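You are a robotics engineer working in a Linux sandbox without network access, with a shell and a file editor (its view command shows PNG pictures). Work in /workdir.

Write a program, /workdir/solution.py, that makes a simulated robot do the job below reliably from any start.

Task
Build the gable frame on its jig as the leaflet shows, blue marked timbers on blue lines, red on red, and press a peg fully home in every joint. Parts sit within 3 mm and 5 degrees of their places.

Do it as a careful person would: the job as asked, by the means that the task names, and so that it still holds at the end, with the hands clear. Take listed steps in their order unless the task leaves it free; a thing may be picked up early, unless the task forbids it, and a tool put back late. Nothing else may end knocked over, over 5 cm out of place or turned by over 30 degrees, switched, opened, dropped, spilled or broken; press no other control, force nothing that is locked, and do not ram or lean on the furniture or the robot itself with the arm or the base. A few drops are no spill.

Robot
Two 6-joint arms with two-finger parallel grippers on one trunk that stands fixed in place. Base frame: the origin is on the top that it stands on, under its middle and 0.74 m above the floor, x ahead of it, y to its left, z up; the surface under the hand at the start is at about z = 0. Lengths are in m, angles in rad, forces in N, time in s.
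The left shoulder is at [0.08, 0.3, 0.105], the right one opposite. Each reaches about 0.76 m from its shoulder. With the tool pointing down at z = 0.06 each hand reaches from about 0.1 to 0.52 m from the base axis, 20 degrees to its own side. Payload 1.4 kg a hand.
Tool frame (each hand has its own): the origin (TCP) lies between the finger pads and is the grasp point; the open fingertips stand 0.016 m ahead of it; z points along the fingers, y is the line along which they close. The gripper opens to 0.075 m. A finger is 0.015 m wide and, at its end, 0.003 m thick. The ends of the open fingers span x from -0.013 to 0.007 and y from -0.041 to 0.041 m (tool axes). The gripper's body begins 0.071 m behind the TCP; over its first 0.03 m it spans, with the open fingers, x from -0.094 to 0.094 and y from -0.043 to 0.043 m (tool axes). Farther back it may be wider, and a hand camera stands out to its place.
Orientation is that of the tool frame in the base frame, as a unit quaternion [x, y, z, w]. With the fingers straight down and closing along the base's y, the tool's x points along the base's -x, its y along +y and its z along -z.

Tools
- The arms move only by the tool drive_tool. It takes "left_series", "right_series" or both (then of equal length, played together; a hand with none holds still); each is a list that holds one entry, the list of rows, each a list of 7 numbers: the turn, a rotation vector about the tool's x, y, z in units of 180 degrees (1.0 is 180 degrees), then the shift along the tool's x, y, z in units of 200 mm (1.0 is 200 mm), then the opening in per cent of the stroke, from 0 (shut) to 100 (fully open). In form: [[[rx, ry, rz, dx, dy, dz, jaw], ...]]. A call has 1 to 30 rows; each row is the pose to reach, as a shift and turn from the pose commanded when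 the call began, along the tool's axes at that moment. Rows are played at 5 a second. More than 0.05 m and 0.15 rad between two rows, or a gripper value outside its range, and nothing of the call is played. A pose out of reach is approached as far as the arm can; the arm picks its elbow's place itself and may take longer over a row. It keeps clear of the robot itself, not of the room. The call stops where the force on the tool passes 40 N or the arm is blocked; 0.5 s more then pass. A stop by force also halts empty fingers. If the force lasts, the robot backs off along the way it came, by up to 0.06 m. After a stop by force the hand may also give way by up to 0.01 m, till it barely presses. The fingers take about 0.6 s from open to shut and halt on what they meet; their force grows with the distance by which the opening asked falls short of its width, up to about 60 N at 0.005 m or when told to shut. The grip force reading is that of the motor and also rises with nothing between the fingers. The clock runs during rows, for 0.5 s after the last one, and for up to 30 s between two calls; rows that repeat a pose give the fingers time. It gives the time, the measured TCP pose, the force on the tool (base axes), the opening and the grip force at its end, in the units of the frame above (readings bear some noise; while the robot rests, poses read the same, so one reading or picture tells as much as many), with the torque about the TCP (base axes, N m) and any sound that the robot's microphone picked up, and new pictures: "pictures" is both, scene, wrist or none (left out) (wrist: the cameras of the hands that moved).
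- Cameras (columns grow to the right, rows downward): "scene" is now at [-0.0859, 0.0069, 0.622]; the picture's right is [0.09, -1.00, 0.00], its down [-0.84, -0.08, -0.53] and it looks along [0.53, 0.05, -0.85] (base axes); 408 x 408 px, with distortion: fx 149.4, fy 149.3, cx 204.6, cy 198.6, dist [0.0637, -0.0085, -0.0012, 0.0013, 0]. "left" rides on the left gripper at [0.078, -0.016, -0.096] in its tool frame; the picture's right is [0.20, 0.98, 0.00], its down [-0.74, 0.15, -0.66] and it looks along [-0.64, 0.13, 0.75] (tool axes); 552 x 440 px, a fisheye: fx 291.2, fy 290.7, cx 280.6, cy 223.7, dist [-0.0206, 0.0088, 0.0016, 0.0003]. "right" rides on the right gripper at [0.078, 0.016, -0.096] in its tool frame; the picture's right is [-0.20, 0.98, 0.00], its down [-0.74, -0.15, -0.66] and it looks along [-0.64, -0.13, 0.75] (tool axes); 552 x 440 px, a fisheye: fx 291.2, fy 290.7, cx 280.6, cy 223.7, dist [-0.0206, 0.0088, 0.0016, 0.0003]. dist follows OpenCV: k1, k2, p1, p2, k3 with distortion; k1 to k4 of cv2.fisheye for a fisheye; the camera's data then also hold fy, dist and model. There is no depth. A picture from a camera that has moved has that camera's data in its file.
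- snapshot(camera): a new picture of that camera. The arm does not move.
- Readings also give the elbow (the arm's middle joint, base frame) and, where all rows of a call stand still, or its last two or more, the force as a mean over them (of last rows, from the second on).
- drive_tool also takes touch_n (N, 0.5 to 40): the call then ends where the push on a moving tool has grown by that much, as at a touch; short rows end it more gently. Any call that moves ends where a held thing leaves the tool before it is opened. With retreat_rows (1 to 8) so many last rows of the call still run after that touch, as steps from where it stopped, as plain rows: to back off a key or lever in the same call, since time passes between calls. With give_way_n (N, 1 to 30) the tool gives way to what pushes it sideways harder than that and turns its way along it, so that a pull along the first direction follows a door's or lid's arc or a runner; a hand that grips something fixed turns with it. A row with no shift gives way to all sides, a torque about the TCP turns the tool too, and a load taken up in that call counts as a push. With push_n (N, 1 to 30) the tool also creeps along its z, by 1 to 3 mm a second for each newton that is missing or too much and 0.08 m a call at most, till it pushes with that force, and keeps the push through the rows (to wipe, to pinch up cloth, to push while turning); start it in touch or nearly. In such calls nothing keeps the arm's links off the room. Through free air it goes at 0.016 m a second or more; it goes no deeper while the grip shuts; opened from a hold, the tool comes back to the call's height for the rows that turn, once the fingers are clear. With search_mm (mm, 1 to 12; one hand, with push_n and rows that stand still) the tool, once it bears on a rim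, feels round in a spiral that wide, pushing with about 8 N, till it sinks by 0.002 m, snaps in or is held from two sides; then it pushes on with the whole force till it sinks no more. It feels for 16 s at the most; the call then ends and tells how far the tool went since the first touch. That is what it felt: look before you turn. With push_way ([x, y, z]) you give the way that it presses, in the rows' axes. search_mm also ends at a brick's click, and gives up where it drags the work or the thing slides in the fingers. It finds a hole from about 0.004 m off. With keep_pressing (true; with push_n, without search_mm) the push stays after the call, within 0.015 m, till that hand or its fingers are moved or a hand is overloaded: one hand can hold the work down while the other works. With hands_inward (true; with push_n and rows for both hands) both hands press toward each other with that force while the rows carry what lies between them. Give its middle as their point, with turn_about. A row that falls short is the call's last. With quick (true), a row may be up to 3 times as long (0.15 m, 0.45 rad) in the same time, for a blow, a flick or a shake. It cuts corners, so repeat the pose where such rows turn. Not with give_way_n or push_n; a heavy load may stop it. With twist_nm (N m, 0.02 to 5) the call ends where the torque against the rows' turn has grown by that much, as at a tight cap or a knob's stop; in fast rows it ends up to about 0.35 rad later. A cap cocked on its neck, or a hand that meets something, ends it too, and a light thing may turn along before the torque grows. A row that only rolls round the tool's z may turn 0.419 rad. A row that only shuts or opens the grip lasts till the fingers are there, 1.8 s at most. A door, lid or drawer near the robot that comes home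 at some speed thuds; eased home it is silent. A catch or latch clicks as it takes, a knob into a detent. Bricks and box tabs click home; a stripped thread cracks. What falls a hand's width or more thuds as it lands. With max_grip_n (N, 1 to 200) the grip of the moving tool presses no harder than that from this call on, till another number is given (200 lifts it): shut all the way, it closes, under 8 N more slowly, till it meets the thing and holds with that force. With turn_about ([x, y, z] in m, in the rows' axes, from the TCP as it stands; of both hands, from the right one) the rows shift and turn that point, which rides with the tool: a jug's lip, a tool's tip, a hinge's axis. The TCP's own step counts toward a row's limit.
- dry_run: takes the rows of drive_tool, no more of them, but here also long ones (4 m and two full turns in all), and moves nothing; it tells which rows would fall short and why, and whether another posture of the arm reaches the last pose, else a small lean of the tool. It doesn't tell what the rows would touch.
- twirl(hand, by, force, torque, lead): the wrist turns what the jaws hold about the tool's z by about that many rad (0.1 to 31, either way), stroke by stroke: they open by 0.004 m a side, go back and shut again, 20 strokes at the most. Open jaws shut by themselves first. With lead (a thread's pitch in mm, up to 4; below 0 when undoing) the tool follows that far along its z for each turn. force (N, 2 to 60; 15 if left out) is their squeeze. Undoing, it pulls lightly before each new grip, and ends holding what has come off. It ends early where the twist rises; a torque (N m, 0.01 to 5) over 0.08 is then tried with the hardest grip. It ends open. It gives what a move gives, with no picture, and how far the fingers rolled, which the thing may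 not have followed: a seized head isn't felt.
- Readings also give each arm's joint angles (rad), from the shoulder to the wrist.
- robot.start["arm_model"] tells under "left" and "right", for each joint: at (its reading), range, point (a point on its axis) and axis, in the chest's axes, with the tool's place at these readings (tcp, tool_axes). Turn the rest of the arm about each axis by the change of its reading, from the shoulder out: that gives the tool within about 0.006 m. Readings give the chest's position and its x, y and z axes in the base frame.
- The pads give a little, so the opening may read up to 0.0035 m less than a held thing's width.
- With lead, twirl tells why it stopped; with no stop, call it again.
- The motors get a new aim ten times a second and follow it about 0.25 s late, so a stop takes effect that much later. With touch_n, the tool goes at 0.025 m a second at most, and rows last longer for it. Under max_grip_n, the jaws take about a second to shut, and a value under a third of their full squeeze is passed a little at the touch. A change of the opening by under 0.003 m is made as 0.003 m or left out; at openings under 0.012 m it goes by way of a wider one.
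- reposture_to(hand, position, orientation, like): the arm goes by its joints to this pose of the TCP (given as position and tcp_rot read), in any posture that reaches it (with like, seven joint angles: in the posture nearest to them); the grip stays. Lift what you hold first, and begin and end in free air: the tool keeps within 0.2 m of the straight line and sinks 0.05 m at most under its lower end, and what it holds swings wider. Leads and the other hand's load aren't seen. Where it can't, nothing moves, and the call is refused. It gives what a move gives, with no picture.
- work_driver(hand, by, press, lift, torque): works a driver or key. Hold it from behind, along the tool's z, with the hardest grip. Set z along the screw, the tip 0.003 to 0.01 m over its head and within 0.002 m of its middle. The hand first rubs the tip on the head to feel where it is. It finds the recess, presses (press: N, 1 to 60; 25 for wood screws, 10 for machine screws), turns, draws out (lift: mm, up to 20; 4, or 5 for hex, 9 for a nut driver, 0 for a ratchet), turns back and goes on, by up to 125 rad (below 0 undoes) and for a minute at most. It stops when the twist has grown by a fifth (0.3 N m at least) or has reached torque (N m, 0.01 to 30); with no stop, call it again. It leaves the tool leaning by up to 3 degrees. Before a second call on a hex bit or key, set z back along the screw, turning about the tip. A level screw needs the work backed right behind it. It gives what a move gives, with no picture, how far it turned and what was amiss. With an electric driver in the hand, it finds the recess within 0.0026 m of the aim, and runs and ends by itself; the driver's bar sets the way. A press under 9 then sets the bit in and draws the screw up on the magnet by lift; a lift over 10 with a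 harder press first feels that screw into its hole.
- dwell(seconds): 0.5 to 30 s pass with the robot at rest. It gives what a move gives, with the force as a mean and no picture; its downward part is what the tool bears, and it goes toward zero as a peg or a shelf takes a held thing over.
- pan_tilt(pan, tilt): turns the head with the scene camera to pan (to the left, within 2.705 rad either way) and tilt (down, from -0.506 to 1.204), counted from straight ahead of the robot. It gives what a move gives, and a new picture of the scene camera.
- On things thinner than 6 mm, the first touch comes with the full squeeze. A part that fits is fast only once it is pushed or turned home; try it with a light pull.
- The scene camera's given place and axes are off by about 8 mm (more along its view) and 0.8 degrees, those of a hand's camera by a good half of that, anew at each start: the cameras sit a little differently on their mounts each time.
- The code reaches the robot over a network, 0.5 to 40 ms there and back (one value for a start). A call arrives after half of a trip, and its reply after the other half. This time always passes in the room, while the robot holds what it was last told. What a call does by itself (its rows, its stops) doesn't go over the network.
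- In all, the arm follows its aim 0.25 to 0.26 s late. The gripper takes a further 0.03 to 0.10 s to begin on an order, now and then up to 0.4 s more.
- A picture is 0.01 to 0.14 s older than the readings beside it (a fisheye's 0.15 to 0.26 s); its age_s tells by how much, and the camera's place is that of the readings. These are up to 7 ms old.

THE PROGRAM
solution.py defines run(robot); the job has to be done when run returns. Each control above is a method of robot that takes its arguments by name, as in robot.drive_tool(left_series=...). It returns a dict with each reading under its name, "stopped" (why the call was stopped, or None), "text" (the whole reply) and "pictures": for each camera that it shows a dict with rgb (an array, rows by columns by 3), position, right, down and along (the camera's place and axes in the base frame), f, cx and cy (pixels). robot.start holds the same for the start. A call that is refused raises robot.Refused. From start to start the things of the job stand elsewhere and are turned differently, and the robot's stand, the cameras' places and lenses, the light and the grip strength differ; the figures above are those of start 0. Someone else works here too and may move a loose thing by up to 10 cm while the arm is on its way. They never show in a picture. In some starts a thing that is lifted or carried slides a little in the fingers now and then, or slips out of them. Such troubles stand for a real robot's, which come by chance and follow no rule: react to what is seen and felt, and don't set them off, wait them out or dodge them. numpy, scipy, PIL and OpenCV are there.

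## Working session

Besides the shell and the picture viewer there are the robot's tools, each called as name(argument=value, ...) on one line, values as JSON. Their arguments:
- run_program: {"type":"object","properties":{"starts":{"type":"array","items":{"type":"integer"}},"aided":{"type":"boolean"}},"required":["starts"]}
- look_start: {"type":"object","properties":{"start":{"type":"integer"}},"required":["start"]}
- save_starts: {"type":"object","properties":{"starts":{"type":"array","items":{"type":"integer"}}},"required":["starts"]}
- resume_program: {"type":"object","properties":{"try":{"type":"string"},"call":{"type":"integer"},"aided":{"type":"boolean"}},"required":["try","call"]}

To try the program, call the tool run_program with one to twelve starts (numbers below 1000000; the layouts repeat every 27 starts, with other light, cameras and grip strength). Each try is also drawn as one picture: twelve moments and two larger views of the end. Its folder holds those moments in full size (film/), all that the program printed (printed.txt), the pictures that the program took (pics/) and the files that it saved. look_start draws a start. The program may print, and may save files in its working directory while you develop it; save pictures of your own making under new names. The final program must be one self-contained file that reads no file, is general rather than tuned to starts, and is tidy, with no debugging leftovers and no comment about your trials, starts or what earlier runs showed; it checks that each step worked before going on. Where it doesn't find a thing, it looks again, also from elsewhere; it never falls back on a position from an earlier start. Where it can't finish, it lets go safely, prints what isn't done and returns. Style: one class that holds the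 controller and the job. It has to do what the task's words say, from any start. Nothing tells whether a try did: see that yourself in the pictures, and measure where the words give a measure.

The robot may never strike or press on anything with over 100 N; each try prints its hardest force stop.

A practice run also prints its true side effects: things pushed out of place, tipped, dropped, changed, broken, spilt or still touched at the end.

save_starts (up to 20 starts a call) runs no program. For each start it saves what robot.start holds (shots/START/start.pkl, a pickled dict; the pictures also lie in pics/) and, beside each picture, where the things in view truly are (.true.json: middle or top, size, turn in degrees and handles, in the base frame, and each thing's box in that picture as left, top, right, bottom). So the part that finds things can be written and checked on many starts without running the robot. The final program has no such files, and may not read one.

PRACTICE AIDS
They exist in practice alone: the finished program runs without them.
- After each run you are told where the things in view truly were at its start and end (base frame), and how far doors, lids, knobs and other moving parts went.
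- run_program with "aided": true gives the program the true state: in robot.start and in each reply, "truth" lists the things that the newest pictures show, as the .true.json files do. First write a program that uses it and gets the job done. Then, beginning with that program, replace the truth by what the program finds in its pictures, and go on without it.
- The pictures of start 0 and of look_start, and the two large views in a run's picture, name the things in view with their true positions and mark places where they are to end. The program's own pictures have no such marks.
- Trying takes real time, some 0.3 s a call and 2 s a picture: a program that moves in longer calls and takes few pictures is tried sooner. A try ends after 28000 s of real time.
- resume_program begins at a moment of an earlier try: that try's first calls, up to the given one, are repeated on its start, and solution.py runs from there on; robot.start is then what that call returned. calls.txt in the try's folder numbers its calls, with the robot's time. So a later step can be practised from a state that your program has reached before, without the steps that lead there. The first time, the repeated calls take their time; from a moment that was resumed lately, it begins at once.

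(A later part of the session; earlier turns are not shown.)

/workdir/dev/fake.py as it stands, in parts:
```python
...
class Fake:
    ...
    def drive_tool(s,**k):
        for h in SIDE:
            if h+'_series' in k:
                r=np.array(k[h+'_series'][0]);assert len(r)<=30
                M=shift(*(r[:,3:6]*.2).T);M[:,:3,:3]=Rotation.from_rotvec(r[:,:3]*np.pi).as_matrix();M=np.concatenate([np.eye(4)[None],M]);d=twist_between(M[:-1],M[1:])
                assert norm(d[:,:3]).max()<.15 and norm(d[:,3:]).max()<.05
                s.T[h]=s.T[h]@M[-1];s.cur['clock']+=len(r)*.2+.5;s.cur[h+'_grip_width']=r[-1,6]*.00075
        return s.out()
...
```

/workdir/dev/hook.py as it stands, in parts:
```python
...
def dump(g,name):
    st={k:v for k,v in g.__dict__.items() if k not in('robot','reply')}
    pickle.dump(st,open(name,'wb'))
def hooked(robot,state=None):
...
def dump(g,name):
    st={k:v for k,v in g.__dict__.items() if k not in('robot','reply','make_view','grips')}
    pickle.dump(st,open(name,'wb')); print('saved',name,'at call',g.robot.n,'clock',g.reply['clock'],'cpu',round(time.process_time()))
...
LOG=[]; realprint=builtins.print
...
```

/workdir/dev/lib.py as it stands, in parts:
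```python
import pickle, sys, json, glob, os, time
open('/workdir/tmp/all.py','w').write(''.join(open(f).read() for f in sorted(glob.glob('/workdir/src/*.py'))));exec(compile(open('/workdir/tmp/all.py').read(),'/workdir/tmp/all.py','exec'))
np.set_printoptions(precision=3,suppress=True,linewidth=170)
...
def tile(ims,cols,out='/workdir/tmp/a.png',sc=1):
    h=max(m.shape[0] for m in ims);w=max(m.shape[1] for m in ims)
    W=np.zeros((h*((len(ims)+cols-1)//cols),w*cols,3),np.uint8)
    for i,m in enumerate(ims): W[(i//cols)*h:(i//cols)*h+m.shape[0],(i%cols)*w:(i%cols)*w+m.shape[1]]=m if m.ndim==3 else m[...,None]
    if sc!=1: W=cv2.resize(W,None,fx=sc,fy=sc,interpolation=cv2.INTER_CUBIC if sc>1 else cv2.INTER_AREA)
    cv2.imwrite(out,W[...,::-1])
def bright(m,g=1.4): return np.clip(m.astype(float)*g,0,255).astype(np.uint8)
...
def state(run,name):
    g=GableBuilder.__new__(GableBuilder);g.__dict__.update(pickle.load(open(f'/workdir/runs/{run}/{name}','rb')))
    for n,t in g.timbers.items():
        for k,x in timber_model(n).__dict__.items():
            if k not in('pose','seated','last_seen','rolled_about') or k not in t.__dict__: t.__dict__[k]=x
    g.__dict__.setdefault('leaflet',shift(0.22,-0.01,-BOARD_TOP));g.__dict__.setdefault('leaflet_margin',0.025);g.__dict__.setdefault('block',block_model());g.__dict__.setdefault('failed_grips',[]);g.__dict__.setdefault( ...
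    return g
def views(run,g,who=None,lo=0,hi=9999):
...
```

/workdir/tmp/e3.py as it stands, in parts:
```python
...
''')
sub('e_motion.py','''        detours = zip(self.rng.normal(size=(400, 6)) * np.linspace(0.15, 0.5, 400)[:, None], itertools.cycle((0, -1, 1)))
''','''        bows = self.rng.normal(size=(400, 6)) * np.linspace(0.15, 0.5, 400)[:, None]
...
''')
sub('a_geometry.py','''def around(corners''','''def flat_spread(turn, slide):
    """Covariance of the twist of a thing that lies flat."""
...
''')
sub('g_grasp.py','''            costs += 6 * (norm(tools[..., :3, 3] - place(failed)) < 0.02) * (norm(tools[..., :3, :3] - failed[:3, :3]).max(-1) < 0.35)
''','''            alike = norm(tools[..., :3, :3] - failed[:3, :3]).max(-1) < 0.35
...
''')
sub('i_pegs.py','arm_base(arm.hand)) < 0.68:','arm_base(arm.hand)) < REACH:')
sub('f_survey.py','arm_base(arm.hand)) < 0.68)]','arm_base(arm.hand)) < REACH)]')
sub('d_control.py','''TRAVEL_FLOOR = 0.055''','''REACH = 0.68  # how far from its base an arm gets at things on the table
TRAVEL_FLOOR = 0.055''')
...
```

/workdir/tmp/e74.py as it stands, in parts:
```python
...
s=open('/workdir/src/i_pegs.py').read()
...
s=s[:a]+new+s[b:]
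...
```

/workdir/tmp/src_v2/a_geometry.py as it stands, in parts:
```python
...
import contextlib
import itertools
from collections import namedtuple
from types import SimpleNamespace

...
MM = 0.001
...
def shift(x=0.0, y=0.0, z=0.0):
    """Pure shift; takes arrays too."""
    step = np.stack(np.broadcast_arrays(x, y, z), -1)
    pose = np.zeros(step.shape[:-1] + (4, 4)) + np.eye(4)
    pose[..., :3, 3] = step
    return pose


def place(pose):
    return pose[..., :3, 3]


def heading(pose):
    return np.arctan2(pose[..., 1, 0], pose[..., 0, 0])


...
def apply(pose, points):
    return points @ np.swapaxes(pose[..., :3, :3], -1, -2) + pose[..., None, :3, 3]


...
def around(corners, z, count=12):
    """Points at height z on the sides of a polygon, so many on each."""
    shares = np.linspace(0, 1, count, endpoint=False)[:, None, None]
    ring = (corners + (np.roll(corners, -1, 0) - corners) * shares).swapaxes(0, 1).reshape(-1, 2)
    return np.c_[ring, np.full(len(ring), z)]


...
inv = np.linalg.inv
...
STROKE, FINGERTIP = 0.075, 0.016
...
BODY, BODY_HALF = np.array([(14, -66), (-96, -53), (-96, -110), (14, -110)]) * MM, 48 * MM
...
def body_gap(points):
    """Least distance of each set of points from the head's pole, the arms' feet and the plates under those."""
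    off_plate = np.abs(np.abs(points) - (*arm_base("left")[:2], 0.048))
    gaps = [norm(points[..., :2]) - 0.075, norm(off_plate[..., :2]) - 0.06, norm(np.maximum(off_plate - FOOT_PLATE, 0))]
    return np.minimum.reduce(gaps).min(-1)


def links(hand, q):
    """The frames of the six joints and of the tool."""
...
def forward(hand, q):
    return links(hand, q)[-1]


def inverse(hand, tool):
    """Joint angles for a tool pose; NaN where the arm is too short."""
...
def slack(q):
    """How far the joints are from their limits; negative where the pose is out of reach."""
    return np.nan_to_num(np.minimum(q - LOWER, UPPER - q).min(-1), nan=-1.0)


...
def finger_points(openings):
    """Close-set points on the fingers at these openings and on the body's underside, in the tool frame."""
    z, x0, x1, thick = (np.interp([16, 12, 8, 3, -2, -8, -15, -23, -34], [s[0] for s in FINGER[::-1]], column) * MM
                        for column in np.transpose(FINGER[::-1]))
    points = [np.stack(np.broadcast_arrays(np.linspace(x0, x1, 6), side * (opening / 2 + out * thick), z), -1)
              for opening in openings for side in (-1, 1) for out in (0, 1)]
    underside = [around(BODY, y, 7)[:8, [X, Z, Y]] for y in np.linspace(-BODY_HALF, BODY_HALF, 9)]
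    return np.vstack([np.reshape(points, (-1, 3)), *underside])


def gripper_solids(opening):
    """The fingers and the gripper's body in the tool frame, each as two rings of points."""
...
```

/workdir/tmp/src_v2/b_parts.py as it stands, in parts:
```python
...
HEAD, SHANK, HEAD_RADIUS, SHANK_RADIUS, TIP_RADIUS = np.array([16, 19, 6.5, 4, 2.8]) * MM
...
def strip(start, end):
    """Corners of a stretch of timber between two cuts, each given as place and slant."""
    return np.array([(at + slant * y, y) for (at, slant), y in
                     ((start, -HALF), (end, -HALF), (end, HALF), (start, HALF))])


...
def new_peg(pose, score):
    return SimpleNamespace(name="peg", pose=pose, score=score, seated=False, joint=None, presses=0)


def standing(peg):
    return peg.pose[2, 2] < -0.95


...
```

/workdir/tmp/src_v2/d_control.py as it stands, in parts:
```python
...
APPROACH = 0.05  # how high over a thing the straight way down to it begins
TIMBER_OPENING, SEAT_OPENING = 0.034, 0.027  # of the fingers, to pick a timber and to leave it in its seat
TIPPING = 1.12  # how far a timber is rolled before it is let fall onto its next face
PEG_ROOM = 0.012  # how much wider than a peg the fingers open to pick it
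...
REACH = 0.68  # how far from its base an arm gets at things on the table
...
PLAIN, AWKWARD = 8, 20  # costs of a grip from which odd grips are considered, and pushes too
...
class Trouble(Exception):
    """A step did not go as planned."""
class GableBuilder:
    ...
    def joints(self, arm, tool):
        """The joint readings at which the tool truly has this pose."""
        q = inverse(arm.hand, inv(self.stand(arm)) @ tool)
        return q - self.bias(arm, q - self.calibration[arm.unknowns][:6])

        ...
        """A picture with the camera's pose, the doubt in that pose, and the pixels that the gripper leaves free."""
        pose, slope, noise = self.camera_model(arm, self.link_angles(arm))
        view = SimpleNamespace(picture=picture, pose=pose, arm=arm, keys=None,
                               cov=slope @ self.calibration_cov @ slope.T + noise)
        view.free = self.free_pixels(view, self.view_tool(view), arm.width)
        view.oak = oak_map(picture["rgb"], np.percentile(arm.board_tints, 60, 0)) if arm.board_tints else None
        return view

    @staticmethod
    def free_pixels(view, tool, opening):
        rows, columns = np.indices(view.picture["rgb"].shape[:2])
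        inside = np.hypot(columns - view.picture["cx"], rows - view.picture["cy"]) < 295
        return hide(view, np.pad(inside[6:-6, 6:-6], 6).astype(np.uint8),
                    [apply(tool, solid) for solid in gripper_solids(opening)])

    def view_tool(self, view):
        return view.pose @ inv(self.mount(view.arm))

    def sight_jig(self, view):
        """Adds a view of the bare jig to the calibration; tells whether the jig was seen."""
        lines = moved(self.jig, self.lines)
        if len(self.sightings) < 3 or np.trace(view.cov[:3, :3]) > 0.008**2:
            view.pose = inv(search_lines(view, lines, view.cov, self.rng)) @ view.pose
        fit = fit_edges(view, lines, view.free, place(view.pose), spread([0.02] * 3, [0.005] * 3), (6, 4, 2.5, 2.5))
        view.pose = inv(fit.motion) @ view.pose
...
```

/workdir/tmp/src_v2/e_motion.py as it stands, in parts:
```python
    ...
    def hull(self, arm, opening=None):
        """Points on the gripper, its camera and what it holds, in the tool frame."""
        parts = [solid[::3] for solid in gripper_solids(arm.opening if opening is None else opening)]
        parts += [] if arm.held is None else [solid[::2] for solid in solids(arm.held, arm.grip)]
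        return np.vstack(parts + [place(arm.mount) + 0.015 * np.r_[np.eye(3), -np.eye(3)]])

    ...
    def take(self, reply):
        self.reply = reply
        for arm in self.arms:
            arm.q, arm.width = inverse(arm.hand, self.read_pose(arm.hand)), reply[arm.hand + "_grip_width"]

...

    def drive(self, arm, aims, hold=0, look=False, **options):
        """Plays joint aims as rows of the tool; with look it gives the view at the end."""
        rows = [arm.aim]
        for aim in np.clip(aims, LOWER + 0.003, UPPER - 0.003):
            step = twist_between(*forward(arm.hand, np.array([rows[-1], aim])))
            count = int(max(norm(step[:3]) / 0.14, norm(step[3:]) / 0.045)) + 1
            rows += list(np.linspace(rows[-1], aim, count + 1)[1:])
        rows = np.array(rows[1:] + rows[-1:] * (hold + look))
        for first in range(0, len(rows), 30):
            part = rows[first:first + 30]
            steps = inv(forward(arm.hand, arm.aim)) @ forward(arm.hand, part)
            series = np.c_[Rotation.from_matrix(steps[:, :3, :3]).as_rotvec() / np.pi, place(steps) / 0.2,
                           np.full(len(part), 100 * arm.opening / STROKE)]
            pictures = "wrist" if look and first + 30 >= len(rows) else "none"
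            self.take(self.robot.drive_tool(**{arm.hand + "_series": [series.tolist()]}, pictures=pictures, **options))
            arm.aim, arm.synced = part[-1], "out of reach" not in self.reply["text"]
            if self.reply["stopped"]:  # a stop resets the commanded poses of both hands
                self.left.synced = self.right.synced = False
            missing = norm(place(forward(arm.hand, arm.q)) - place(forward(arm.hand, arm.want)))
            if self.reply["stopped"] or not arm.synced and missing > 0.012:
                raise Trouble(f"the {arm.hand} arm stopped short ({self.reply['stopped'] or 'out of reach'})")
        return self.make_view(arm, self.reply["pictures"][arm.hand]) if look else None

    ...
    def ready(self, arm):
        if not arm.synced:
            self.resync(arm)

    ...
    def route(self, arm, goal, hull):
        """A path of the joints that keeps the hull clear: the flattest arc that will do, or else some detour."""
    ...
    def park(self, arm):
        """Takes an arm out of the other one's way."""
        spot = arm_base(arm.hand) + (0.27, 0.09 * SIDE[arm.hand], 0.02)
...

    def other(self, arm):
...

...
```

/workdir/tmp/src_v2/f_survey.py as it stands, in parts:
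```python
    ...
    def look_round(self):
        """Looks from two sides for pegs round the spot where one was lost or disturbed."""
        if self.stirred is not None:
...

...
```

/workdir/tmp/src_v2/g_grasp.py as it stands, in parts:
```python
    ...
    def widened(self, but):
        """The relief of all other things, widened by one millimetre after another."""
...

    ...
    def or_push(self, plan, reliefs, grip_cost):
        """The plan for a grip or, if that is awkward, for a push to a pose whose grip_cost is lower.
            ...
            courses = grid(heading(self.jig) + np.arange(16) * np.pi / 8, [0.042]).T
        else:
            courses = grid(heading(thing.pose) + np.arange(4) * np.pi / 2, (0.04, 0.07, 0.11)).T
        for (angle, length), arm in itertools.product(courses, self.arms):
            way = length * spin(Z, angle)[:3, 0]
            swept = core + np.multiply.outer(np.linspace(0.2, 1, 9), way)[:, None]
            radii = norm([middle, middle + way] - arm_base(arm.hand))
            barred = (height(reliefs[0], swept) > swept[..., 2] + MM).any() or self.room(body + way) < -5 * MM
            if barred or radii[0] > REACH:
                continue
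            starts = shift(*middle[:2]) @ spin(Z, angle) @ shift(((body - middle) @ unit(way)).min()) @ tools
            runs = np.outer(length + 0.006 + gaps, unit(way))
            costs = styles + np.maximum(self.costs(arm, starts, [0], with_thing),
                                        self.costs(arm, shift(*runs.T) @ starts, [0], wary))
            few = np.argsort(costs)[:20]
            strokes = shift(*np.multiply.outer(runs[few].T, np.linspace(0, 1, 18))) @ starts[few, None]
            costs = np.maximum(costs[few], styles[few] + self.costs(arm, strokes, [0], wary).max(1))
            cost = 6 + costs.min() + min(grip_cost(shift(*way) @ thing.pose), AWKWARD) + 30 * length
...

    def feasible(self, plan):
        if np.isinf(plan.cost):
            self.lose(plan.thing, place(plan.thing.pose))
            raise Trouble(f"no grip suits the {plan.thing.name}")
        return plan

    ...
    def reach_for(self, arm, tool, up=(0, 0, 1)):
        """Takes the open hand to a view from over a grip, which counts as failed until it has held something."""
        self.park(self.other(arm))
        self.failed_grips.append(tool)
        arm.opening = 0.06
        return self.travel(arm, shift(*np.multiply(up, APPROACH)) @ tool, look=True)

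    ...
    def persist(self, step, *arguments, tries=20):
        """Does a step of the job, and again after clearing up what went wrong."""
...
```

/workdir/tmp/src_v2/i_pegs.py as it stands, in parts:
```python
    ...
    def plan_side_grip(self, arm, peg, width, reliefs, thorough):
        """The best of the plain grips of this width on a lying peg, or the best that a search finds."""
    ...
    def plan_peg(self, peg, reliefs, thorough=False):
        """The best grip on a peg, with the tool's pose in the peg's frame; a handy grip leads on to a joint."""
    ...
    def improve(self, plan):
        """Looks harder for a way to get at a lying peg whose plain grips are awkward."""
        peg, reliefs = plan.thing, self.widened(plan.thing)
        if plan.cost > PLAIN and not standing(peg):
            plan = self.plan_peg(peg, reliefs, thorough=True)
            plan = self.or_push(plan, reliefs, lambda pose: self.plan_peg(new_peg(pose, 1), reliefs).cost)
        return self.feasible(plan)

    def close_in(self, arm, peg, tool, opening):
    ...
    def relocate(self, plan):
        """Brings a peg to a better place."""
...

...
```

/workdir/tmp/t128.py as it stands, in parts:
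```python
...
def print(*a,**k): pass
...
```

```bash
cd /workdir; python3 - <<'E'
import glob,re,numpy as np
rows=[]
for f in sorted(glob.glob('runs/0[34]*/log.txt')):
    if int(f[5:8])<38: continue
    L=open(f).read().split('\n')
    for i,l in enumerate(L):
        if l.startswith('peg '):
            w=l.split(); A=re.findall(r'\[(.*?)\]',l)
            if len(A)<2 : continue
            res=None
            for m in L[i+1:]:
                if m.startswith('peg '): res='next';break
                if 'picked' in m: res='ok';break
                if 'TROUBLE' in m: res=m[8:40];break
            ax=np.array(A[1].split(),float);p=np.array(A[0].split(),float)
            rows.append((f[5:-8],w[1],float(w[2]),w[3],float(w[4]),p,ax,res,len(A)>2))
print(len(rows))
for r in sorted(rows,key=lambda r:abs(r[6][1])):
    if r[4] in(0.013,0.008) and r[5][2]<22 and (abs(r[6][1])>0.26 or 'missed' in str(r[7])) and 'moved' not in r[7] and 'short' not in r[7]: print(r[0],r[1],r[2],r[3][0],r[4],r[5].round(),r[6],r[7])
print()
for r in rows:
    if r[8]: print(r[0],r[1],r[2],r[3][0],r[5].round(),r[7])
E
python3 - <<'E'
exec(open('/workdir/dev/lib.py').read())
g=state('047_start57','t7.pkl')
peg=[p for p in g.pegs if abs(p.pose[0,3]-0.143)<0.005][0]; R=g.widened(peg)
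for w in (8,13,35):
  for k in range(4):
    p=g.plan_side_grip(g.right,peg,{8:2*SHANK_RADIUS,13:2*HEAD_RADIUS,35:HEAD+SHANK}[w],R,True); T=peg.pose@p.tool
    print(w,round(p.cost,1),inv(p.tool)[:3,2],T[:3,2],place(inv(p.tool))*1e3,g.joints(g.right,T),slack(g.joints(g.right,shift(z=APPROACH)@T)))
E
```

```text
954
044_start43 482 5.9 r 0.008 [ 233. -340.    6.] [0.989 0.    0.149] the fingers missed the peg 491
042_start18 704 17.7 r 0.013 [ 135. -269.    6.] [0.81  0.034 0.585] the fingers missed the peg 714
047_start45 565 16.6 r 0.013 [ 135. -269.    6.] [0.813 0.065 0.578] the fingers missed the peg 575
042_start2 572 11.0 l 0.013 [ 82. -67.   6.] [0.903 0.308 0.301] ok
044_start29 590 54.9 r 0.013 [  -8. -200.    6.] [ 0.857  0.316 -0.408] ok
047_start56 488 10.7 l 0.013 [ 82. -69.   6.] [0.897 0.325 0.3  ] ok
044_start29 519 11.2 l 0.013 [ 82. -67.   6.] [0.884 0.328 0.333] ok
040_start7 852 8.3 l 0.013 [476. -18.  18.] [ 0.853  0.336 -0.399] ok
043_start42 539 16.8 r 0.013 [ 124. -366.    6.] [ 0.73  -0.352  0.586] ok
044_start31 500 12.4 r 0.013 [ 118. -386.    6.] [0.765 0.375 0.524] ok
040_start8 690 14.0 r 0.013 [ 412. -129.    6.] [-0.784 -0.383  0.489] ok
044_start35 576 14.4 r 0.013 [ 413. -130.    6.] [-0.862 -0.391  0.322] the fingers missed the peg 585
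047_start58 518 12.2 r 0.013 [ 118. -384.    6.] [0.75  0.393 0.532] ok
044_start35 525 10.7 r 0.013 [ 162. -285.    6.] [ 0.83  -0.408  0.381] ok
040_start4 678 13.1 r 0.013 [ 161. -327.    6.] [0.835 0.432 0.34 ] ok
040_start1 553 11.8 r 0.013 [  99. -202.    6.] [ 0.713 -0.434  0.55 ] ok
047_start57 597 11.6 r 0.013 [ 139. -342.    6.] [ 0.799 -0.44   0.409] ok
040_start8 612 12.4 r 0.013 [ 162. -285.    6.] [ 0.804 -0.448  0.391] ok
042_start2 681 52.1 r 0.013 [  -8. -200.    6.] [ 0.823  0.477 -0.306] ok
042_start1 629 11.1 r 0.013 [  99. -202.    6.] [ 0.746 -0.48   0.461] the fingers missed the peg 638
043_start30 531 15.3 r 0.013 [ 142. -348.    6.] [0.795 0.489 0.359] the fingers missed the peg 540
047_start55 326 11.2 r 0.013 [ 100. -198.    6.] [ 0.74  -0.505  0.444] ok
047_start57 554 13.8 r 0.013 [ 143. -347.    6.] [ 0.642 -0.6    0.477] the fingers missed the peg 563
043_start42 641 21.7 r 0.013 [ 442. -263.    6.] [-0.74   0.618  0.266] ok

038_start13 98 30.1 r [ 355. -131.    6.] next
038_start14 99 25.4 r [558. -57.  11.] a peg has moved 101
038_start14 115 31.7 r [560. -55.  12.] a peg has moved 117
038_start14 133 31.3 r [561. -59.   6.] next
038_start14 140 33.8 r [556. -38.  12.] next
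038_start14 147 33.2 r [556. -28.  12.] a peg has moved 149
038_start7 85 17.7 l [ 267. -134.    6.] next
038_start7 105 29.5 r [ 309. -264.    6.] next
038_start8 85 29.4 r [ 496. -132.    6.] next
038_start8 117 29.4 r [ 412. -130.    6.] next
039_start14 750 28.5 r [560. -60.   6.] next
040_start1 1001 36.6 r [ 111. -352.    6.] next
040_start1 1011 38.8 r [ 112. -351.    6.] next
040_start1 1043 26.0 r [ 103. -363.    6.] the right arm stopped short (out
040_start1 1048 25.8 r [ 103. -363.    6.] next
040_start1 1060 29.5 r [ 102. -361.    6.] the right arm stopped short (out
040_start1 1072 28.0 r [ 102. -361.    6.] next
040_start1 1083 41.3 r [ 107. -352.    6.] the right arm stopped short (out
042_start1 915 22.6 l [365. 127.  18.] next
042_start1 950 13.4 r [ 378. -278.    6.] next
042_start1 961 12.4 r [ 377. -279.    6.] next
042_start1 971 15.9 r [ 377. -279.    6.] next
042_start1 981 15.2 r [ 379. -279.    6.] next
042_start1 991 14.7 r [ 378. -279.    6.] next
042_start1 1001 14.4 r [ 378. -279.    6.] next
042_start1 1011 13.4 r [ 377. -279.    6.] next
042_start1 1021 16.5 r [ 378. -279.    6.] next
042_start1 1031 15.2 r [ 378. -279.    6.] next
042_start1 1041 16.1 r [ 377. -278.    6.] next
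042_start1 1051 17.7 l [ 377. -278.    6.] next
042_start1 1063 15.2 r [ 376. -279.    6.] a peg does not get home 1069
042_start1 1076 13.8 l [ 377. -278.    6.] next
042_start1 1089 14.7 l [ 377. -278.    6.] next
042_start1 1103 17.3 r [ 377. -278.    6.] next
042_start1 1113 16.1 r [ 376. -278.    6.] next
042_start1 1123 16.3 r [ 376. -277.    6.] next
042_start1 1133 13.4 r [ 378. -279.    6.] next
042_start1 1143 16.1 l [ 378. -279.    6.] next
042_start1 1157 17.2 r [ 376. -279.    6.] next
042_start1 1167 16.0 r [ 378. -279.    6.] next
042_start1 1177 15.8 l [ 377. -279.    6.] next
042_start1 1190 20.2 r [ 377. -279.    6.] next
042_start1 1200 16.3 r [ 377. -279.    6.] a peg does not get home 1206
042_start1 1213 16.3 r [ 377. -278.    6.] next
042_start1 1223 14.7 r [ 376. -278.    6.] next
042_start1 1233 16.2 r [ 378. -278.    6.] next
042_start1 1243 16.3 r [ 378. -279.    6.] next
042_start1 1255 17.7 r [ 377. -278.    6.] next
042_start1 1266 17.1 r [ 378. -279.    6.] next
042_start1 1277 18.3 r [ 378. -279.    6.] next
042_start1 1288 18.7 r [ 377. -278.    6.] next
042_start1 1298 15.4 r [ 377. -277.    6.] next
042_start1 1308 18.4 l [ 377. -278.    6.] next
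042_start1 1321 17.5 r [ 376. -278.    6.] next
042_start1 1331 19.8 r [ 377. -278.    6.] a peg does not get home 1337
042_start1 1344 18.7 r [ 378. -279.    6.] next
042_start1 1355 17.8 r [ 376. -277.    6.] next
042_start1 1365 17.9 r [ 377. -278.    6.] next
042_start1 1375 18.6 r [ 377. -278.    6.] next
042_start1 1385 18.8 r [ 379. -279.    6.] next
042_start1 1500 23.2 r [371. 128.  18.] next
042_start13 658 18.3 r [ 159. -327.    6.] next
042_start15 818 16.4 r [ 398. -268.    6.] next
042_start15 829 15.1 r [ 441. -264.    6.] next
042_start15 839 16.0 r [ 399. -268.    6.] next
042_start15 850 13.8 l [ 398. -267.    6.] next
042_start15 862 15.0 r [ 399. -268.    6.] next
042_start15 872 16.8 r [ 398. -267.    6.] next
042_start15 883 14.9 l [ 399. -269.    6.] next
042_start15 895 14.5 r [ 399. -266.    6.] next
042_start15 906 15.7 r [ 399. -262.    6.] next
042_start15 916 15.2 l [ 398. -263.    6.] next
042_start15 930 14.1 r [ 442. -263.    6.] next
042_start16 585 23.4 r [560. -18.  13.] next
042_start16 651 19.6 r [471.   0.  18.] next
042_start19 745 17.6 r [386.  36.  18.] next
043_start41 597 32.6 r [560. -59.   6.] next
044_start40 543 18.2 r [ 159. -327.    6.] next
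044_start43 687 23.5 r [560. -19.  13.] next
047_start44 487 38.8 l [551. 116.   6.] next
047_start44 497 25.2 l [550. 256.   6.] next
047_start55 604 33.3 r [ 370. -273.    6.] next
047_start61 677 29.5 r [ 310. -269.    6.] next
047_start61 758 39.2 r [ 347. -277.    6.] next
047_start61 768 25.7 r [ 346. -277.   14.] next
8 56.4 [0.901 0.    0.435] [-0.433  0.243 -0.868] [-23.55    3.423   6.623] [-0.469  0.063  2.412  1.171  0.023 -0.465] 0.13327562979317653
8 56.9 [0.899 0.    0.437] [-0.435  0.241 -0.867] [-23.459   2.747   6.371] [-0.463  0.063  2.413  1.171  0.022 -0.46 ] 0.13329711431949787
8 56.2 [0.9   0.    0.436] [-0.434  0.243 -0.867] [-23.528   3.21    6.538] [-0.468  0.064  2.412  1.171  0.023 -0.464] 0.13295603277862877
8 57.9 [0.902 0.    0.432] [-0.43   0.242 -0.87 ] [-23.354   1.944   6.284] [-0.462  0.056  2.416  1.169  0.026 -0.458] 0.13425040278000488
13 14.3 [ 0.636 -0.628  0.449] [-0.447  0.322 -0.835] [ 4.825 -5.084 18.25 ] [-0.572  0.255  2.261  1.193  0.03   0.182] 0.131597793785317
13 15.8 [0.833 0.45  0.322] [-0.321  0.083 -0.943] [ 5.834  4.026 17.888] [-0.216 -0.08   2.428  1.115  0.015 -0.656] 0.19060408393366823
13 15.6 [0.837 0.444 0.321] [-0.321  0.094 -0.943] [ 5.893  3.768 17.937] [-0.226 -0.078  2.426  1.117  0.022 -0.662] 0.18859006007002943
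13 16.6 [0.818 0.471 0.33 ] [-0.329  0.059 -0.942] [ 5.26   4.443 17.8  ] [-0.191 -0.078  2.432  1.113 -0.002 -0.652] 0.19134419737570885
35 31.6 [ 0.308 -0.923  0.23 ] [-0.226  0.554 -0.801] [-0.333  1.18  14.238] [-0.92   0.252  2.319  1.179  0.156  0.278] 0.13853371253514246
35 31.3 [ 0.302 -0.924  0.234] [-0.23   0.568 -0.79 ] [-0.381  0.306 14.314] [-0.921  0.271  2.309  1.186  0.161  0.277] 0.13322526541446655
35 31.3 [ 0.304 -0.922  0.238] [-0.234  0.57  -0.788] [-0.384  1.247 14.338] [-0.922  0.276  2.307  1.189  0.158  0.271] 0.1312651320236471
35 31.5 [ 0.303 -0.925  0.23 ] [-0.226  0.562 -0.796] [-0.338  0.487 14.291] [-0.921  0.261  2.314  1.183  0.16   0.279] 0.13614244394761132
```

```bash
cd /workdir; for a in 042_start18:704 047_start45:565 044_start35:576 042_start1:629 043_start30:531 047_start57:554 047_start57:597 047_start55:326; do r=${a%:*}; n=${a#*:}; echo "== $a"; grep -A5 "^peg $n " runs/$r/log.txt | cut -c1-170 | sed '/TROUBLE\|picked/q'; done; grep -n "^peg [67]" runs/042_start18/log.txt | tail -5;  grep -n "^peg [56]" runs/047_start45/log.txt | tail -7
python3 - <<'E'
exec(open('/workdir/dev/lib.py').read())
ims=[]
for r,n in (('042_start18',704),('047_start45',565),('042_start1',629),('043_start30',531),('047_start57',554),('047_start57',597)):
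    g=state(r,'t7.pkl'); V=views(r,g,None,n,n+16)[:4]
    for v in V:
        c=bright(v.picture['rgb'],1.5)[40:300,120:440].copy();cv2.putText(c,f'{r} {v.n}',(2,14),0,0.5,(255,255,0),1);ims.append(c)
    ims+=[ims[0]*0]*(4-len(V))
tile(ims,4,sc=0.9)
E
```

```text
== 042_start18:704
peg 704 17.7 right 0.013 False [ 135.169 -269.142    6.5  ] [0.81  0.034 0.585] None
    descended [-0.8  1.4 12.9]
    again [-2.3  1.2 11.2]
TROUBLE the fingers missed the peg 714
== 047_start45:565
peg 565 16.6 right 0.013 False [ 134.916 -268.588    6.5  ] [0.813 0.065 0.578] None
    descended [ 0.3 -0.3 13.1]
    again [-0.6 -0.4 12. ]
TROUBLE the fingers missed the peg 575
== 044_start35:576
peg 576 14.4 right 0.013 False [ 412.699 -130.024    6.5  ] [-0.862 -0.391  0.322] None
    descended [ 0.3 -1.1  2.3]
TROUBLE the fingers missed the peg 585
== 042_start1:629
peg 629 11.1 right 0.013 False [  99.273 -201.502    6.5  ] [ 0.746 -0.48   0.461] None
    descended [-0.2 -0.8 -0. ]
TROUBLE the fingers missed the peg 638
== 043_start30:531
peg 531 15.3 right 0.013 False [ 142.318 -347.622    6.5  ] [0.795 0.489 0.359] None
    descended [0.8 0.5 0.6]
TROUBLE the fingers missed the peg 540
== 047_start57:554
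peg 554 13.8 right 0.013 False [ 143.229 -346.543    6.5  ] [ 0.642 -0.6    0.477] None
    descended [-1.4 -0.1  8.8]
    again [-4.2  3.5 10.1]
TROUBLE the fingers missed the peg 563
== 047_start57:597
peg 597 11.6 right 0.013 False [ 139.117 -342.104    6.5  ] [ 0.799 -0.44   0.409] None
    descended [-0.2 -0.3 -0.1]
   picked 604 0.96 0.0109
== 047_start55:326
peg 326 11.2 right 0.013 False [  99.694 -198.37     6.5  ] [ 0.74  -0.505  0.444] None
    descended [-1.2  0.3  0.7]
   picked 333 0.84 0.0115
459:peg 656 7.3 right 0.008 False [ 172.644 -367.748    6.5  ] [-0.9    0.    -0.435] None
462:peg 669 0.8 right 0.008 True [ 215.595 -350.418    6.5  ] [-1.  0.  0.] None
492:peg 704 17.7 right 0.013 False [ 135.169 -269.142    6.5  ] [0.81  0.034 0.585] None
497:peg 720 17.6 right 0.013 False [ 134.292 -266.158    6.5  ] [ 0.973 -0.122  0.198] None
501:peg 732 0.7 right 0.008 True [ 245.703 -210.441    6.5  ] [-1.  0.  0.] None
261:peg 524 7.3 right 0.008 False [ 172.562 -367.816    6.5  ] [-0.9    0.    -0.435] None
264:peg 537 0.8 right 0.008 True [ 216.392 -350.196    6.5  ] [-1.  0.  0.] None
284:peg 565 16.6 right 0.013 False [ 134.916 -268.588    6.5  ] [0.813 0.065 0.578] None
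289:peg 581 20.4 right 0.013 False [ 134.49 -271.49    6.5 ] [ 0.965 -0.152  0.212] None
293:peg 593 0.7 right 0.008 True [ 216.471 -210.196    6.5  ] [-1.  0.  0.] None
```

View /workdir/tmp/a.png

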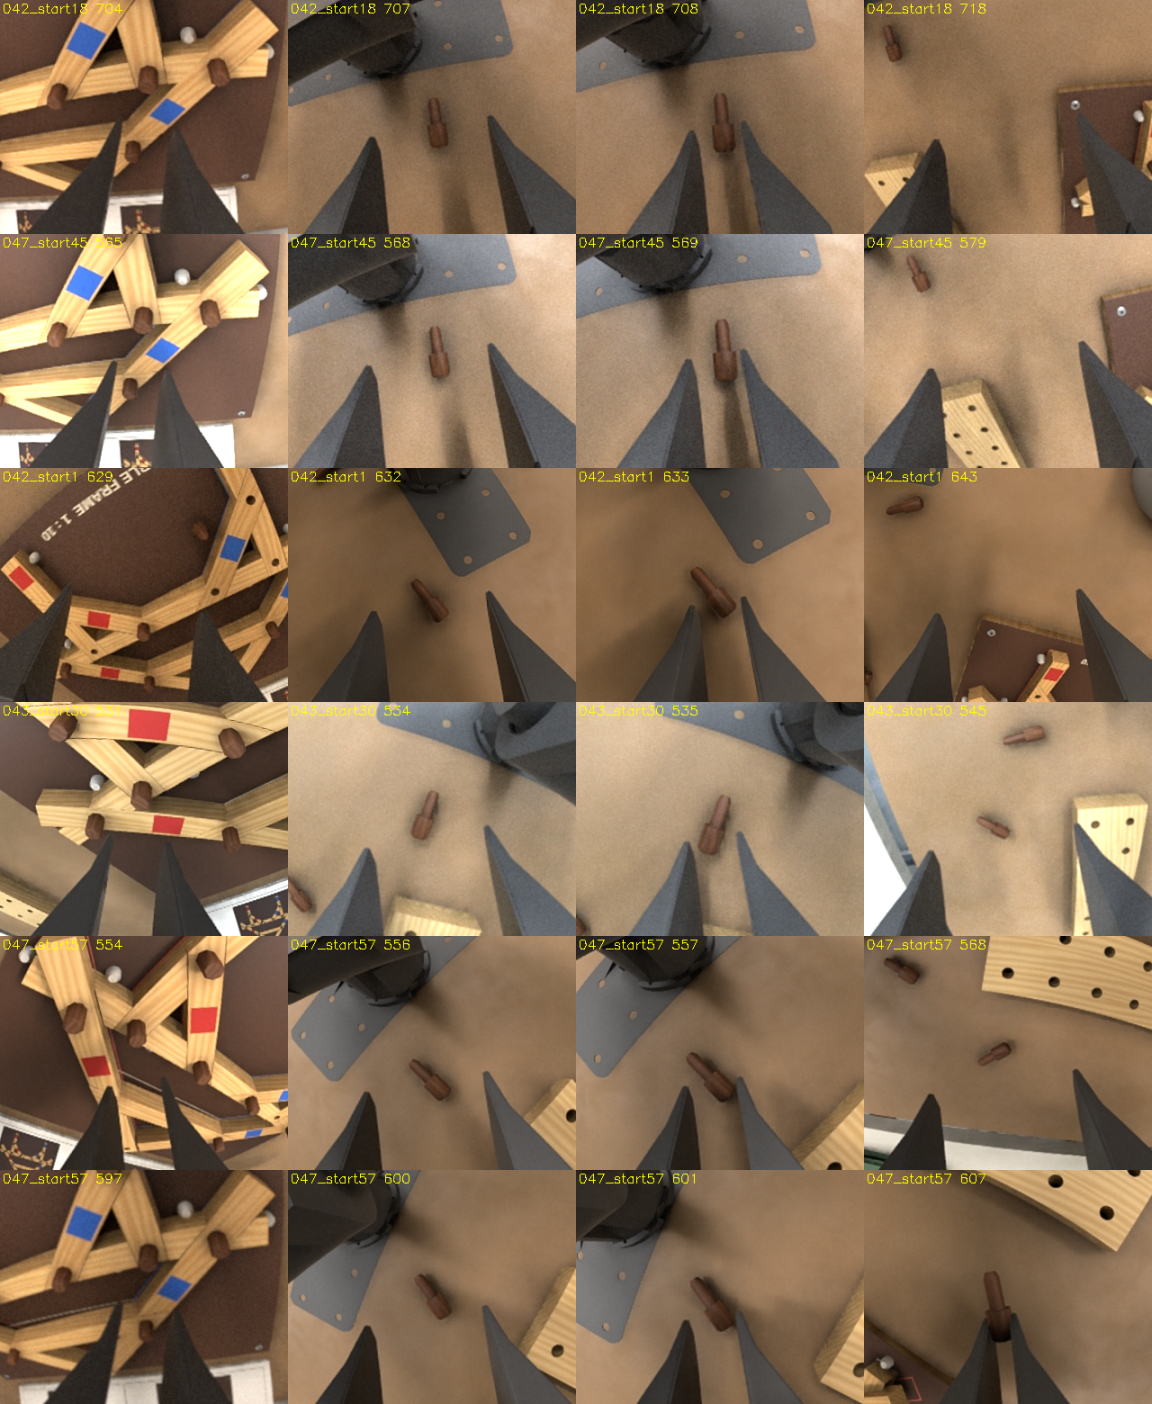

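```bash
cd /workdir; python3 - <<'E'
import glob,re,numpy as np
# descents that ended high, with the plan
for f in sorted(glob.glob('runs/04*/log.txt')):
    L=open(f).read().split('\n'); cur=None
    for i,l in enumerate(L):
        if l.startswith('peg '): cur=l
        if 'descended' in l and cur:
            z=float(re.findall(r'[-\d.]+',l)[-1])
            if z>4.5: print(f[5:-8],cur[:110],'|',l.strip(),'|',L[i+1].strip()[:40],'|',L[i+2].strip()[:40])
E
python3 - <<'E'
exec(open('/workdir/dev/lib.py').read())
for r,n in (('042_start18',704),('047_start45',565),('047_start57',554),('047_start57',597),('043_start30',531)):
    g=state(r,'t7.pkl'); V=views(r,g,None,n,n+16)[:2]; v=V[1]
    T=shift(z=-0.0195)@forward('right',v.q); q=inverse('right',T); F=links('right',q)
    print(r,n,q,'elbow',place(F[2]),'wrist',place(F[3]),place(F[4]),'tcp',place(T),'cam',place(T@g.right.mount))
    print('   lowest of solids',[round(apply(T,s)[:,2].min(),3) for s in gripper_solids(0.025)], 'block',place(g.block.pose),heading(g.block.pose), np.ptp(g.block.outline,axis=0),g.block.height)
E
```

```text
040_start1 peg 1048 25.8 right 0 False [ 103.222 -362.887    6.5  ] [-0.858  0.03  -0.512] [0.057 0.023 0.   ] | descended [-13.4  16.2  39.8] | again [-12.9  18.9  37.4] | peg 1060 29.5 right 0 False [ 102.183 -3
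042_start13 peg 546 7.4 right 0.008 False [ 552.193 -133.977    6.5  ] [-0.9    0.     0.435] None | descended [ 0.9 -0.5  8.2] | again [ 0.1 -0.2  0.2] | picked 554 0.96 0.0067
042_start15 peg 895 14.5 right 0 False [ 399.334 -265.64     6.5  ] [0.088 0.995 0.048] [-0.048  0.02   0.   ] | descended [ 2.1 -1.8  5. ] | again [-1.2 -0.  -1. ] | peg 906 15.7 right 0 False [ 398.658 -26
042_start15 peg 940 11.8 right 0.035 False [ 442.98  -259.028    6.5  ] [ 0.057 -0.998  0.008] None | descended [-5.   0.  23.4] | again [-4.8 -0.6 22.1] | ! 946 drive_tool stopped in row 2 (right
042_start15 peg 957 13.1 right 0.035 False [ 398.967 -263.141    6.5  ] [ 0.038 -0.999  0.006] None | descended [ 0.8  0.2 11.5] | again [ 0.9  0.2 10.5] | TROUBLE the fingers missed the peg 966
042_start17 peg 536 8.0 right 0.013 False [ 636.986 -262.89     6.5  ] [0.824 0.099 0.558] None | descended [ 7.1  1.8 10.7] | again [ 1.8 -0.3  1.9] | picked 543 0.95 0.0111
042_start18 peg 704 17.7 right 0.013 False [ 135.169 -269.142    6.5  ] [0.81  0.034 0.585] None | descended [-0.8  1.4 12.9] | again [-2.3  1.2 11.2] | TROUBLE the fingers missed the peg 714
043_start33 peg 263 1.6 right 0.008 True [ 520.729 -319.38     6.5  ] [-0.989  0.     0.149] None | descended [ 2.  -0.8  8.8] | again [-0.8 -0.1 -2.1] | picked 271 0.94 0.0064
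043_start41 peg 608 8.8 right 0.013 False [569.95 -74.03   6.5 ] [ 0.83  -0.099 -0.549] None | descended [2.3 2.  7. ] | again [0.9 1.6 2.5] | picked 615 0.87 0.0109
044_start31 peg 629 12.6 right 0.035 False [ 538.792 -134.599    6.5  ] [ 0.151 -0.987  0.05 ] None | descended [1.  1.2 5.9] | again [-0.   0.  -0.8] | picked 637 0.93 0.0339
044_start43 peg 615 3.4 right 0.008 True [487.655 -17.343  18.5  ] [-1. -0.  0.] None | descended [1.7 0.6 6.5] | again [1.3 0.6 1.7] | picked 622 0.79 0.0066
047_start44 peg 361 8.1 right 0.013 False [ 636.969 -264.92     6.5  ] [0.807 0.093 0.583] None | descended [ 7.9  3.2 14.2] | again [1.3 1.3 2.1] | picked 369 0.9 0.0109
047_start45 peg 565 16.6 right 0.013 False [ 134.916 -268.588    6.5  ] [0.813 0.065 0.578] None | descended [ 0.3 -0.3 13.1] | again [-0.6 -0.4 12. ] | TROUBLE the fingers missed the peg 575
047_start57 peg 554 13.8 right 0.013 False [ 143.229 -346.543    6.5  ] [ 0.642 -0.6    0.477] None | descended [-1.4 -0.1  8.8] | again [-4.2  3.5 10.1] | TROUBLE the fingers missed the peg 563
047_start58 peg 314 1.3 right 0.008 True [ 511.803 -285.27     6.5  ] [-0.989  0.     0.149] None | descended [1.4 0.  6.2] | again [ 0.6 -0.1 -1.5] | picked 322 0.93 0.0064
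042_start18 704 [0.138 0.184 2.259 1.323 0.092 0.119] elbow [ 0.128 -0.291  0.365] wrist [ 0.329 -0.263  0.216] [ 0.286 -0.269  0.156] tcp [ 0.153 -0.266  0.047] cam [ 0.147 -0.25   0.171]
   lowest of solids [np.float64(0.033), np.float64(0.029), np.float64(0.043), np.float64(0.06), np.float64(0.03), np.float64(0.043), np.float64(0.06)] block [ 0.372 -0.31   0.027] 3.1404828095007122 [0.215 0.07 ] 0.026000000000000002
047_start45 565 [0.128 0.174 2.26  1.328 0.089 0.115] elbow [ 0.125 -0.292  0.365] wrist [ 0.328 -0.265  0.218] [ 0.286 -0.271  0.158] tcp [ 0.153 -0.268  0.049] cam [ 0.147 -0.252  0.173]
   lowest of solids [np.float64(0.035), np.float64(0.031), np.float64(0.044), np.float64(0.061), np.float64(0.031), np.float64(0.045), np.float64(0.062)] block [ 0.372 -0.31   0.027] -3.1413653090292093 [0.215 0.07 ] 0.026000000000000002
047_start57 554 [-0.576  0.246  2.186  1.341  0.044  0.13 ] elbow [ 0.131 -0.346  0.361] wrist [ 0.303 -0.458  0.214] [ 0.266 -0.434  0.155] tcp [ 0.162 -0.35   0.046] cam [ 0.17  -0.331  0.17 ]
   lowest of solids [np.float64(0.03), np.float64(0.029), np.float64(0.043), np.float64(0.059), np.float64(0.028), np.float64(0.041), np.float64(0.057)] block [ 0.319 -0.313  0.026] 0.0017802680420692927 [0.215 0.07 ] 0.026000000000000002
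047_start57 597 [-0.682 -0.005  2.305  1.263  0.039  0.343] elbow [ 0.074 -0.312  0.369] wrist [ 0.247 -0.452  0.251] [ 0.224 -0.433  0.183] tcp [ 0.155 -0.35   0.049] cam [ 0.161 -0.307  0.167]
   lowest of solids [np.float64(0.054), np.float64(0.032), np.float64(0.05), np.float64(0.077), np.float64(0.03), np.float64(0.047), np.float64(0.071)] block [ 0.319 -0.313  0.026] 0.0017802680420692927 [0.215 0.07 ] 0.026000000000000002
043_start30 531 [-0.121 -0.131  2.356  1.26  -0.049 -0.615] elbow [ 0.046 -0.298  0.367] wrist [ 0.275 -0.326  0.265] [ 0.25  -0.323  0.196] tcp [ 0.157 -0.346  0.052] cam [ 0.118 -0.369  0.169]
   lowest of solids [np.float64(0.066), np.float64(0.033), np.float64(0.051), np.float64(0.078), np.float64(0.037), np.float64(0.056), np.float64(0.087)] block [ 0.319 -0.313  0.026] -0.0010505568018353438 [0.215 0.07 ] 0.026000000000000002
```

```bash
cd /workdir; cat tmp/ed.py; sed -n 1,22p src/a_geometry.py; python3 - <<'E'
import re
def sub(f,a,b):
    p='/workdir/src/'+f; s=open(p).read(); assert s.count(a)==1,(f,a,s.count(a)); open(p,'w').write(s.replace(a,b))
sub('a_geometry.py','''on the fingers at these openings and on the body's underside, in''','''on the fingers at these openings and on the body's lower part, in''')
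sub('a_geometry.py','''    underside = [around(BODY, y, 7)[:8, [X, Z, Y]] for y''','''    body = [around(BODY, y, 7)[:12, [X, Z, Y]] for y''')
sub('a_geometry.py','''(-1, 3)), *underside])''','''(-1, 3)), *body])''')
sub('a_geometry.py','import itertools\n','import itertools\nimport re\n')
sub('e_motion.py' if 'def drive' in open('/workdir/src/e_motion.py').read() else 'd_control.py','''            steps = inv(forward(arm.hand, arm.aim)) @ forward(arm.hand, part)
            series = np.c_[Rotation.from_matrix(steps[:, :3, :3]).as_rotvec() / np.pi, place(steps) / 0.2,
                           np.full(len(part), 100 * arm.opening / STROKE)]
            pictures = "wrist" if look and first + 30 >= len(rows) else "none"
            self.take(self.robot.drive_tool(**{arm.hand + "_series": [series.tolist()]}, pictures=pictures, **options))
''','''            pictures = "wrist" if look and first + 30 >= len(rows) else "none"
            self.take(self.robot.drive_tool(**self.series(arm, part, arm.opening), pictures=pictures, **options))
''')
f='e_motion.py' if 'def drive' in open('/workdir/src/e_motion.py').read() else 'd_control.py'
sub(f,'''    def drive(self, arm, aims''','''    @staticmethod
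    def series(arm, aims, openings):
        """Joint aims and openings as the argument that gives the robot the rows of this hand."""
        steps = inv(forward(arm.hand, arm.aim)) @ forward(arm.hand, aims)
        rows = np.c_[Rotation.from_matrix(steps[:, :3, :3]).as_rotvec() / np.pi, place(steps) / 0.2,
                     np.full(len(aims), 100 * openings / STROKE)]
        return {arm.hand + "_series": [rows.tolist()]}

    def drive(self, arm, aims''')
sub('g_grasp.py','''            if barred or radii[0] > REACH:
''','''            if barred or radii[0] > REACH or body_gap(body + way) < min(body_gap(body), 0.03):
''')
sub('g_grasp.py','''    def feasible(self, plan):''','''    def permitted(self, plan):
        """Whether the robot, which keeps clear of its own body, would follow a plan for a peg."""
        arm, tool = plan.arm, plan.thing.pose @ plan.tool
        end, opening = ((0, 0, -2 * MM), plan.width + PEG_ROOM) if plan.way is None else (plan.way, 0)
        tools = np.array([shift(z=APPROACH) @ tool, tool, shift(*end) @ tool])
        if body_gap(apply(tools, self.hull(arm, opening))).min() > 0.05:
            return True
        self.park(self.other(arm))
        self.ready(arm)
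        aims = self.joints(arm, tools)
        with contextlib.suppress(Trouble, self.robot.Refused):
            lead = self.route(arm, aims[0], self.hull(arm, VIEW_OPENING))[6::6]
            openings = np.r_[np.full(len(lead), VIEW_OPENING), opening, opening]
            answer = self.robot.dry_run(**self.series(arm, np.r_[lead, aims[1:]], openings))["text"]
            print('    vetted', round(plan.cost, 1), arm.hand, plan.way, answer[:60])
            if all(int(row) < len(lead) for row in re.findall(r"\\d+", answer.partition("(")[0])):
                return True
        self.failed_grips += [tool] * 3
        return False

    def feasible(self, plan):''')
sub('g_grasp.py','arm.opening = 0.06','arm.opening = VIEW_OPENING')
sub('d_control.py','''TIMBER_OPENING, SEAT_OPENING =''','''VIEW_OPENING = 0.06  # of the fingers, to look at a thing from there
TIMBER_OPENING, SEAT_OPENING =''')
sub('i_pegs.py','''        """Looks harder for a way to get at a lying peg whose plain grips are awkward."""
        peg, reliefs = plan.thing, self.widened(plan.thing)
        if plan.cost > PLAIN and not standing(peg):
            plan = self.plan_peg(peg, reliefs, thorough=True)
            plan = self.or_push(plan, reliefs, lambda pose: self.plan_peg(new_peg(pose, 1), reliefs).cost)
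        return self.feasible(plan)
''','''        """Looks harder for a way to get at a peg whose plain grips are awkward or not permitted."""
        peg, reliefs = plan.thing, self.widened(plan.thing)
        for _ in range(4):
            if plan.cost > PLAIN and not standing(peg):
                plan = self.plan_peg(peg, reliefs, thorough=True)
                plan = self.or_push(plan, reliefs, lambda pose: self.plan_peg(new_peg(pose, 1), reliefs).cost)
            if self.permitted(self.feasible(plan)):
                return plan
            plan = self.plan_peg(peg, reliefs)
        raise Trouble("a peg lies too close to the robot's body")
''')
E
cat > dev/x28.py <<'E'
def run(robot):
    g=hooked(robot)
    def near(p): return body_gap(place(p.pose)[None]+(0,0,0.05))<0.05
    def step():
        for _ in range(12):
            g.look_round()
            todo=[p for p in g.pegs if near(p)]
            if not todo: return
            plan=g.improve(min((g.plan_peg(p,g.widened(p)) for p in todo),key=lambda p:min(p.cost,100)))
            print('peg',g.robot.n,round(plan.cost,1),plan.arm.hand[0],round(plan.width*1e3),(place(plan.thing.pose)*1e3).round()[:2],inv(plan.tool)[:3,2].round(2),plan.way)
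            g.relocate(plan)
        raise Trouble('12 rounds')
    try:
        for arm in g.arms: g.persist(g.calibrate,arm,tries=3)
        g.persist(g.take_stock,tries=3); dump(g,'survey.pkl')
        g.persist(step,tries=10)
    except Exception: print('CRASH',traceback.format_exc()[-500:])
    realprint(''.join(l[:100].strip()+'\n' for l in LOG if l.startswith('peg') or any(k in l for k in('TROUBLE','vetted','picked','again','CRASH','   !')) and 'every' not in l)[-2200:],g.robot.n)
E
dev/build.sh dev/x28.py
python3 - <<'E'
exec(open('/workdir/dev/lib.py').read())
for r,x in (('047_start57',0.143),('047_start45',0.135)):
  g=state(r,'t7.pkl')
  peg=[p for p in g.pegs if abs(p.pose[0,3]-x)<0.005][0]; R=g.widened(peg)
  for k in range(4):
    p=g.plan_peg(peg,R,True); T=peg.pose@p.tool
    print(round(p.cost,1),inv(p.tool)[:3,2],T[:3,2],place(inv(p.tool))*1e3)
E
```

```text
def sub(f,a,b):
    f='/workdir/'+(f if '/' in f else 'src/'+f); s=open(f).read(); assert s.count(a)==1,(f,s.count(a),a); open(f,'w').write(s.replace(a,b))
"""Builds the timber gable frame on its jig and presses a peg into every joint.

Both arms are first calibrated against the lines on the jig. Every timber and peg is then found
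with the hand cameras, measured again in the hand, and steered to its place by sight.
Poses are 4x4 matrices in the base frame; twists are (rotation vector, shift) about a pivot.
"""
import contextlib
import itertools
from collections import namedtuple
from types import SimpleNamespace

import cv2
import numpy as np
from scipy.spatial.transform import Rotation

MM = 0.001
X, Y, Z = 0, 1, 2


# ---------------------------------------------------------------------------------- geometry

def spin(axis, angle):
2437 solution.py
15.6 [0.801 0.484 0.352] [-0.352  0.028 -0.936] [ 5.662  4.041 18.068]
16.6 [0.818 0.471 0.33 ] [-0.329  0.059 -0.942] [ 5.26   4.443 17.8  ]
15.8 [0.842 0.439 0.313] [-0.313  0.098 -0.945] [ 5.589  3.795 17.723]
15.8 [0.837 0.434 0.334] [-0.333  0.094 -0.938] [ 5.895  3.564 18.162]
18.4 [ 0.906 -0.035  0.421] [-0.427 -0.052 -0.903] [ 7.991 -0.823 18.686]
18.4 [0.907 0.001 0.42 ] [-0.428 -0.082 -0.9  ] [ 7.622 -0.265 18.769]
18.3 [ 0.907 -0.001  0.422] [-0.429 -0.081 -0.9  ] [ 7.952 -0.557 18.983]
18.5 [ 0.904 -0.026  0.428] [-0.433 -0.046 -0.9  ] [ 7.407 -1.851 18.491]
```

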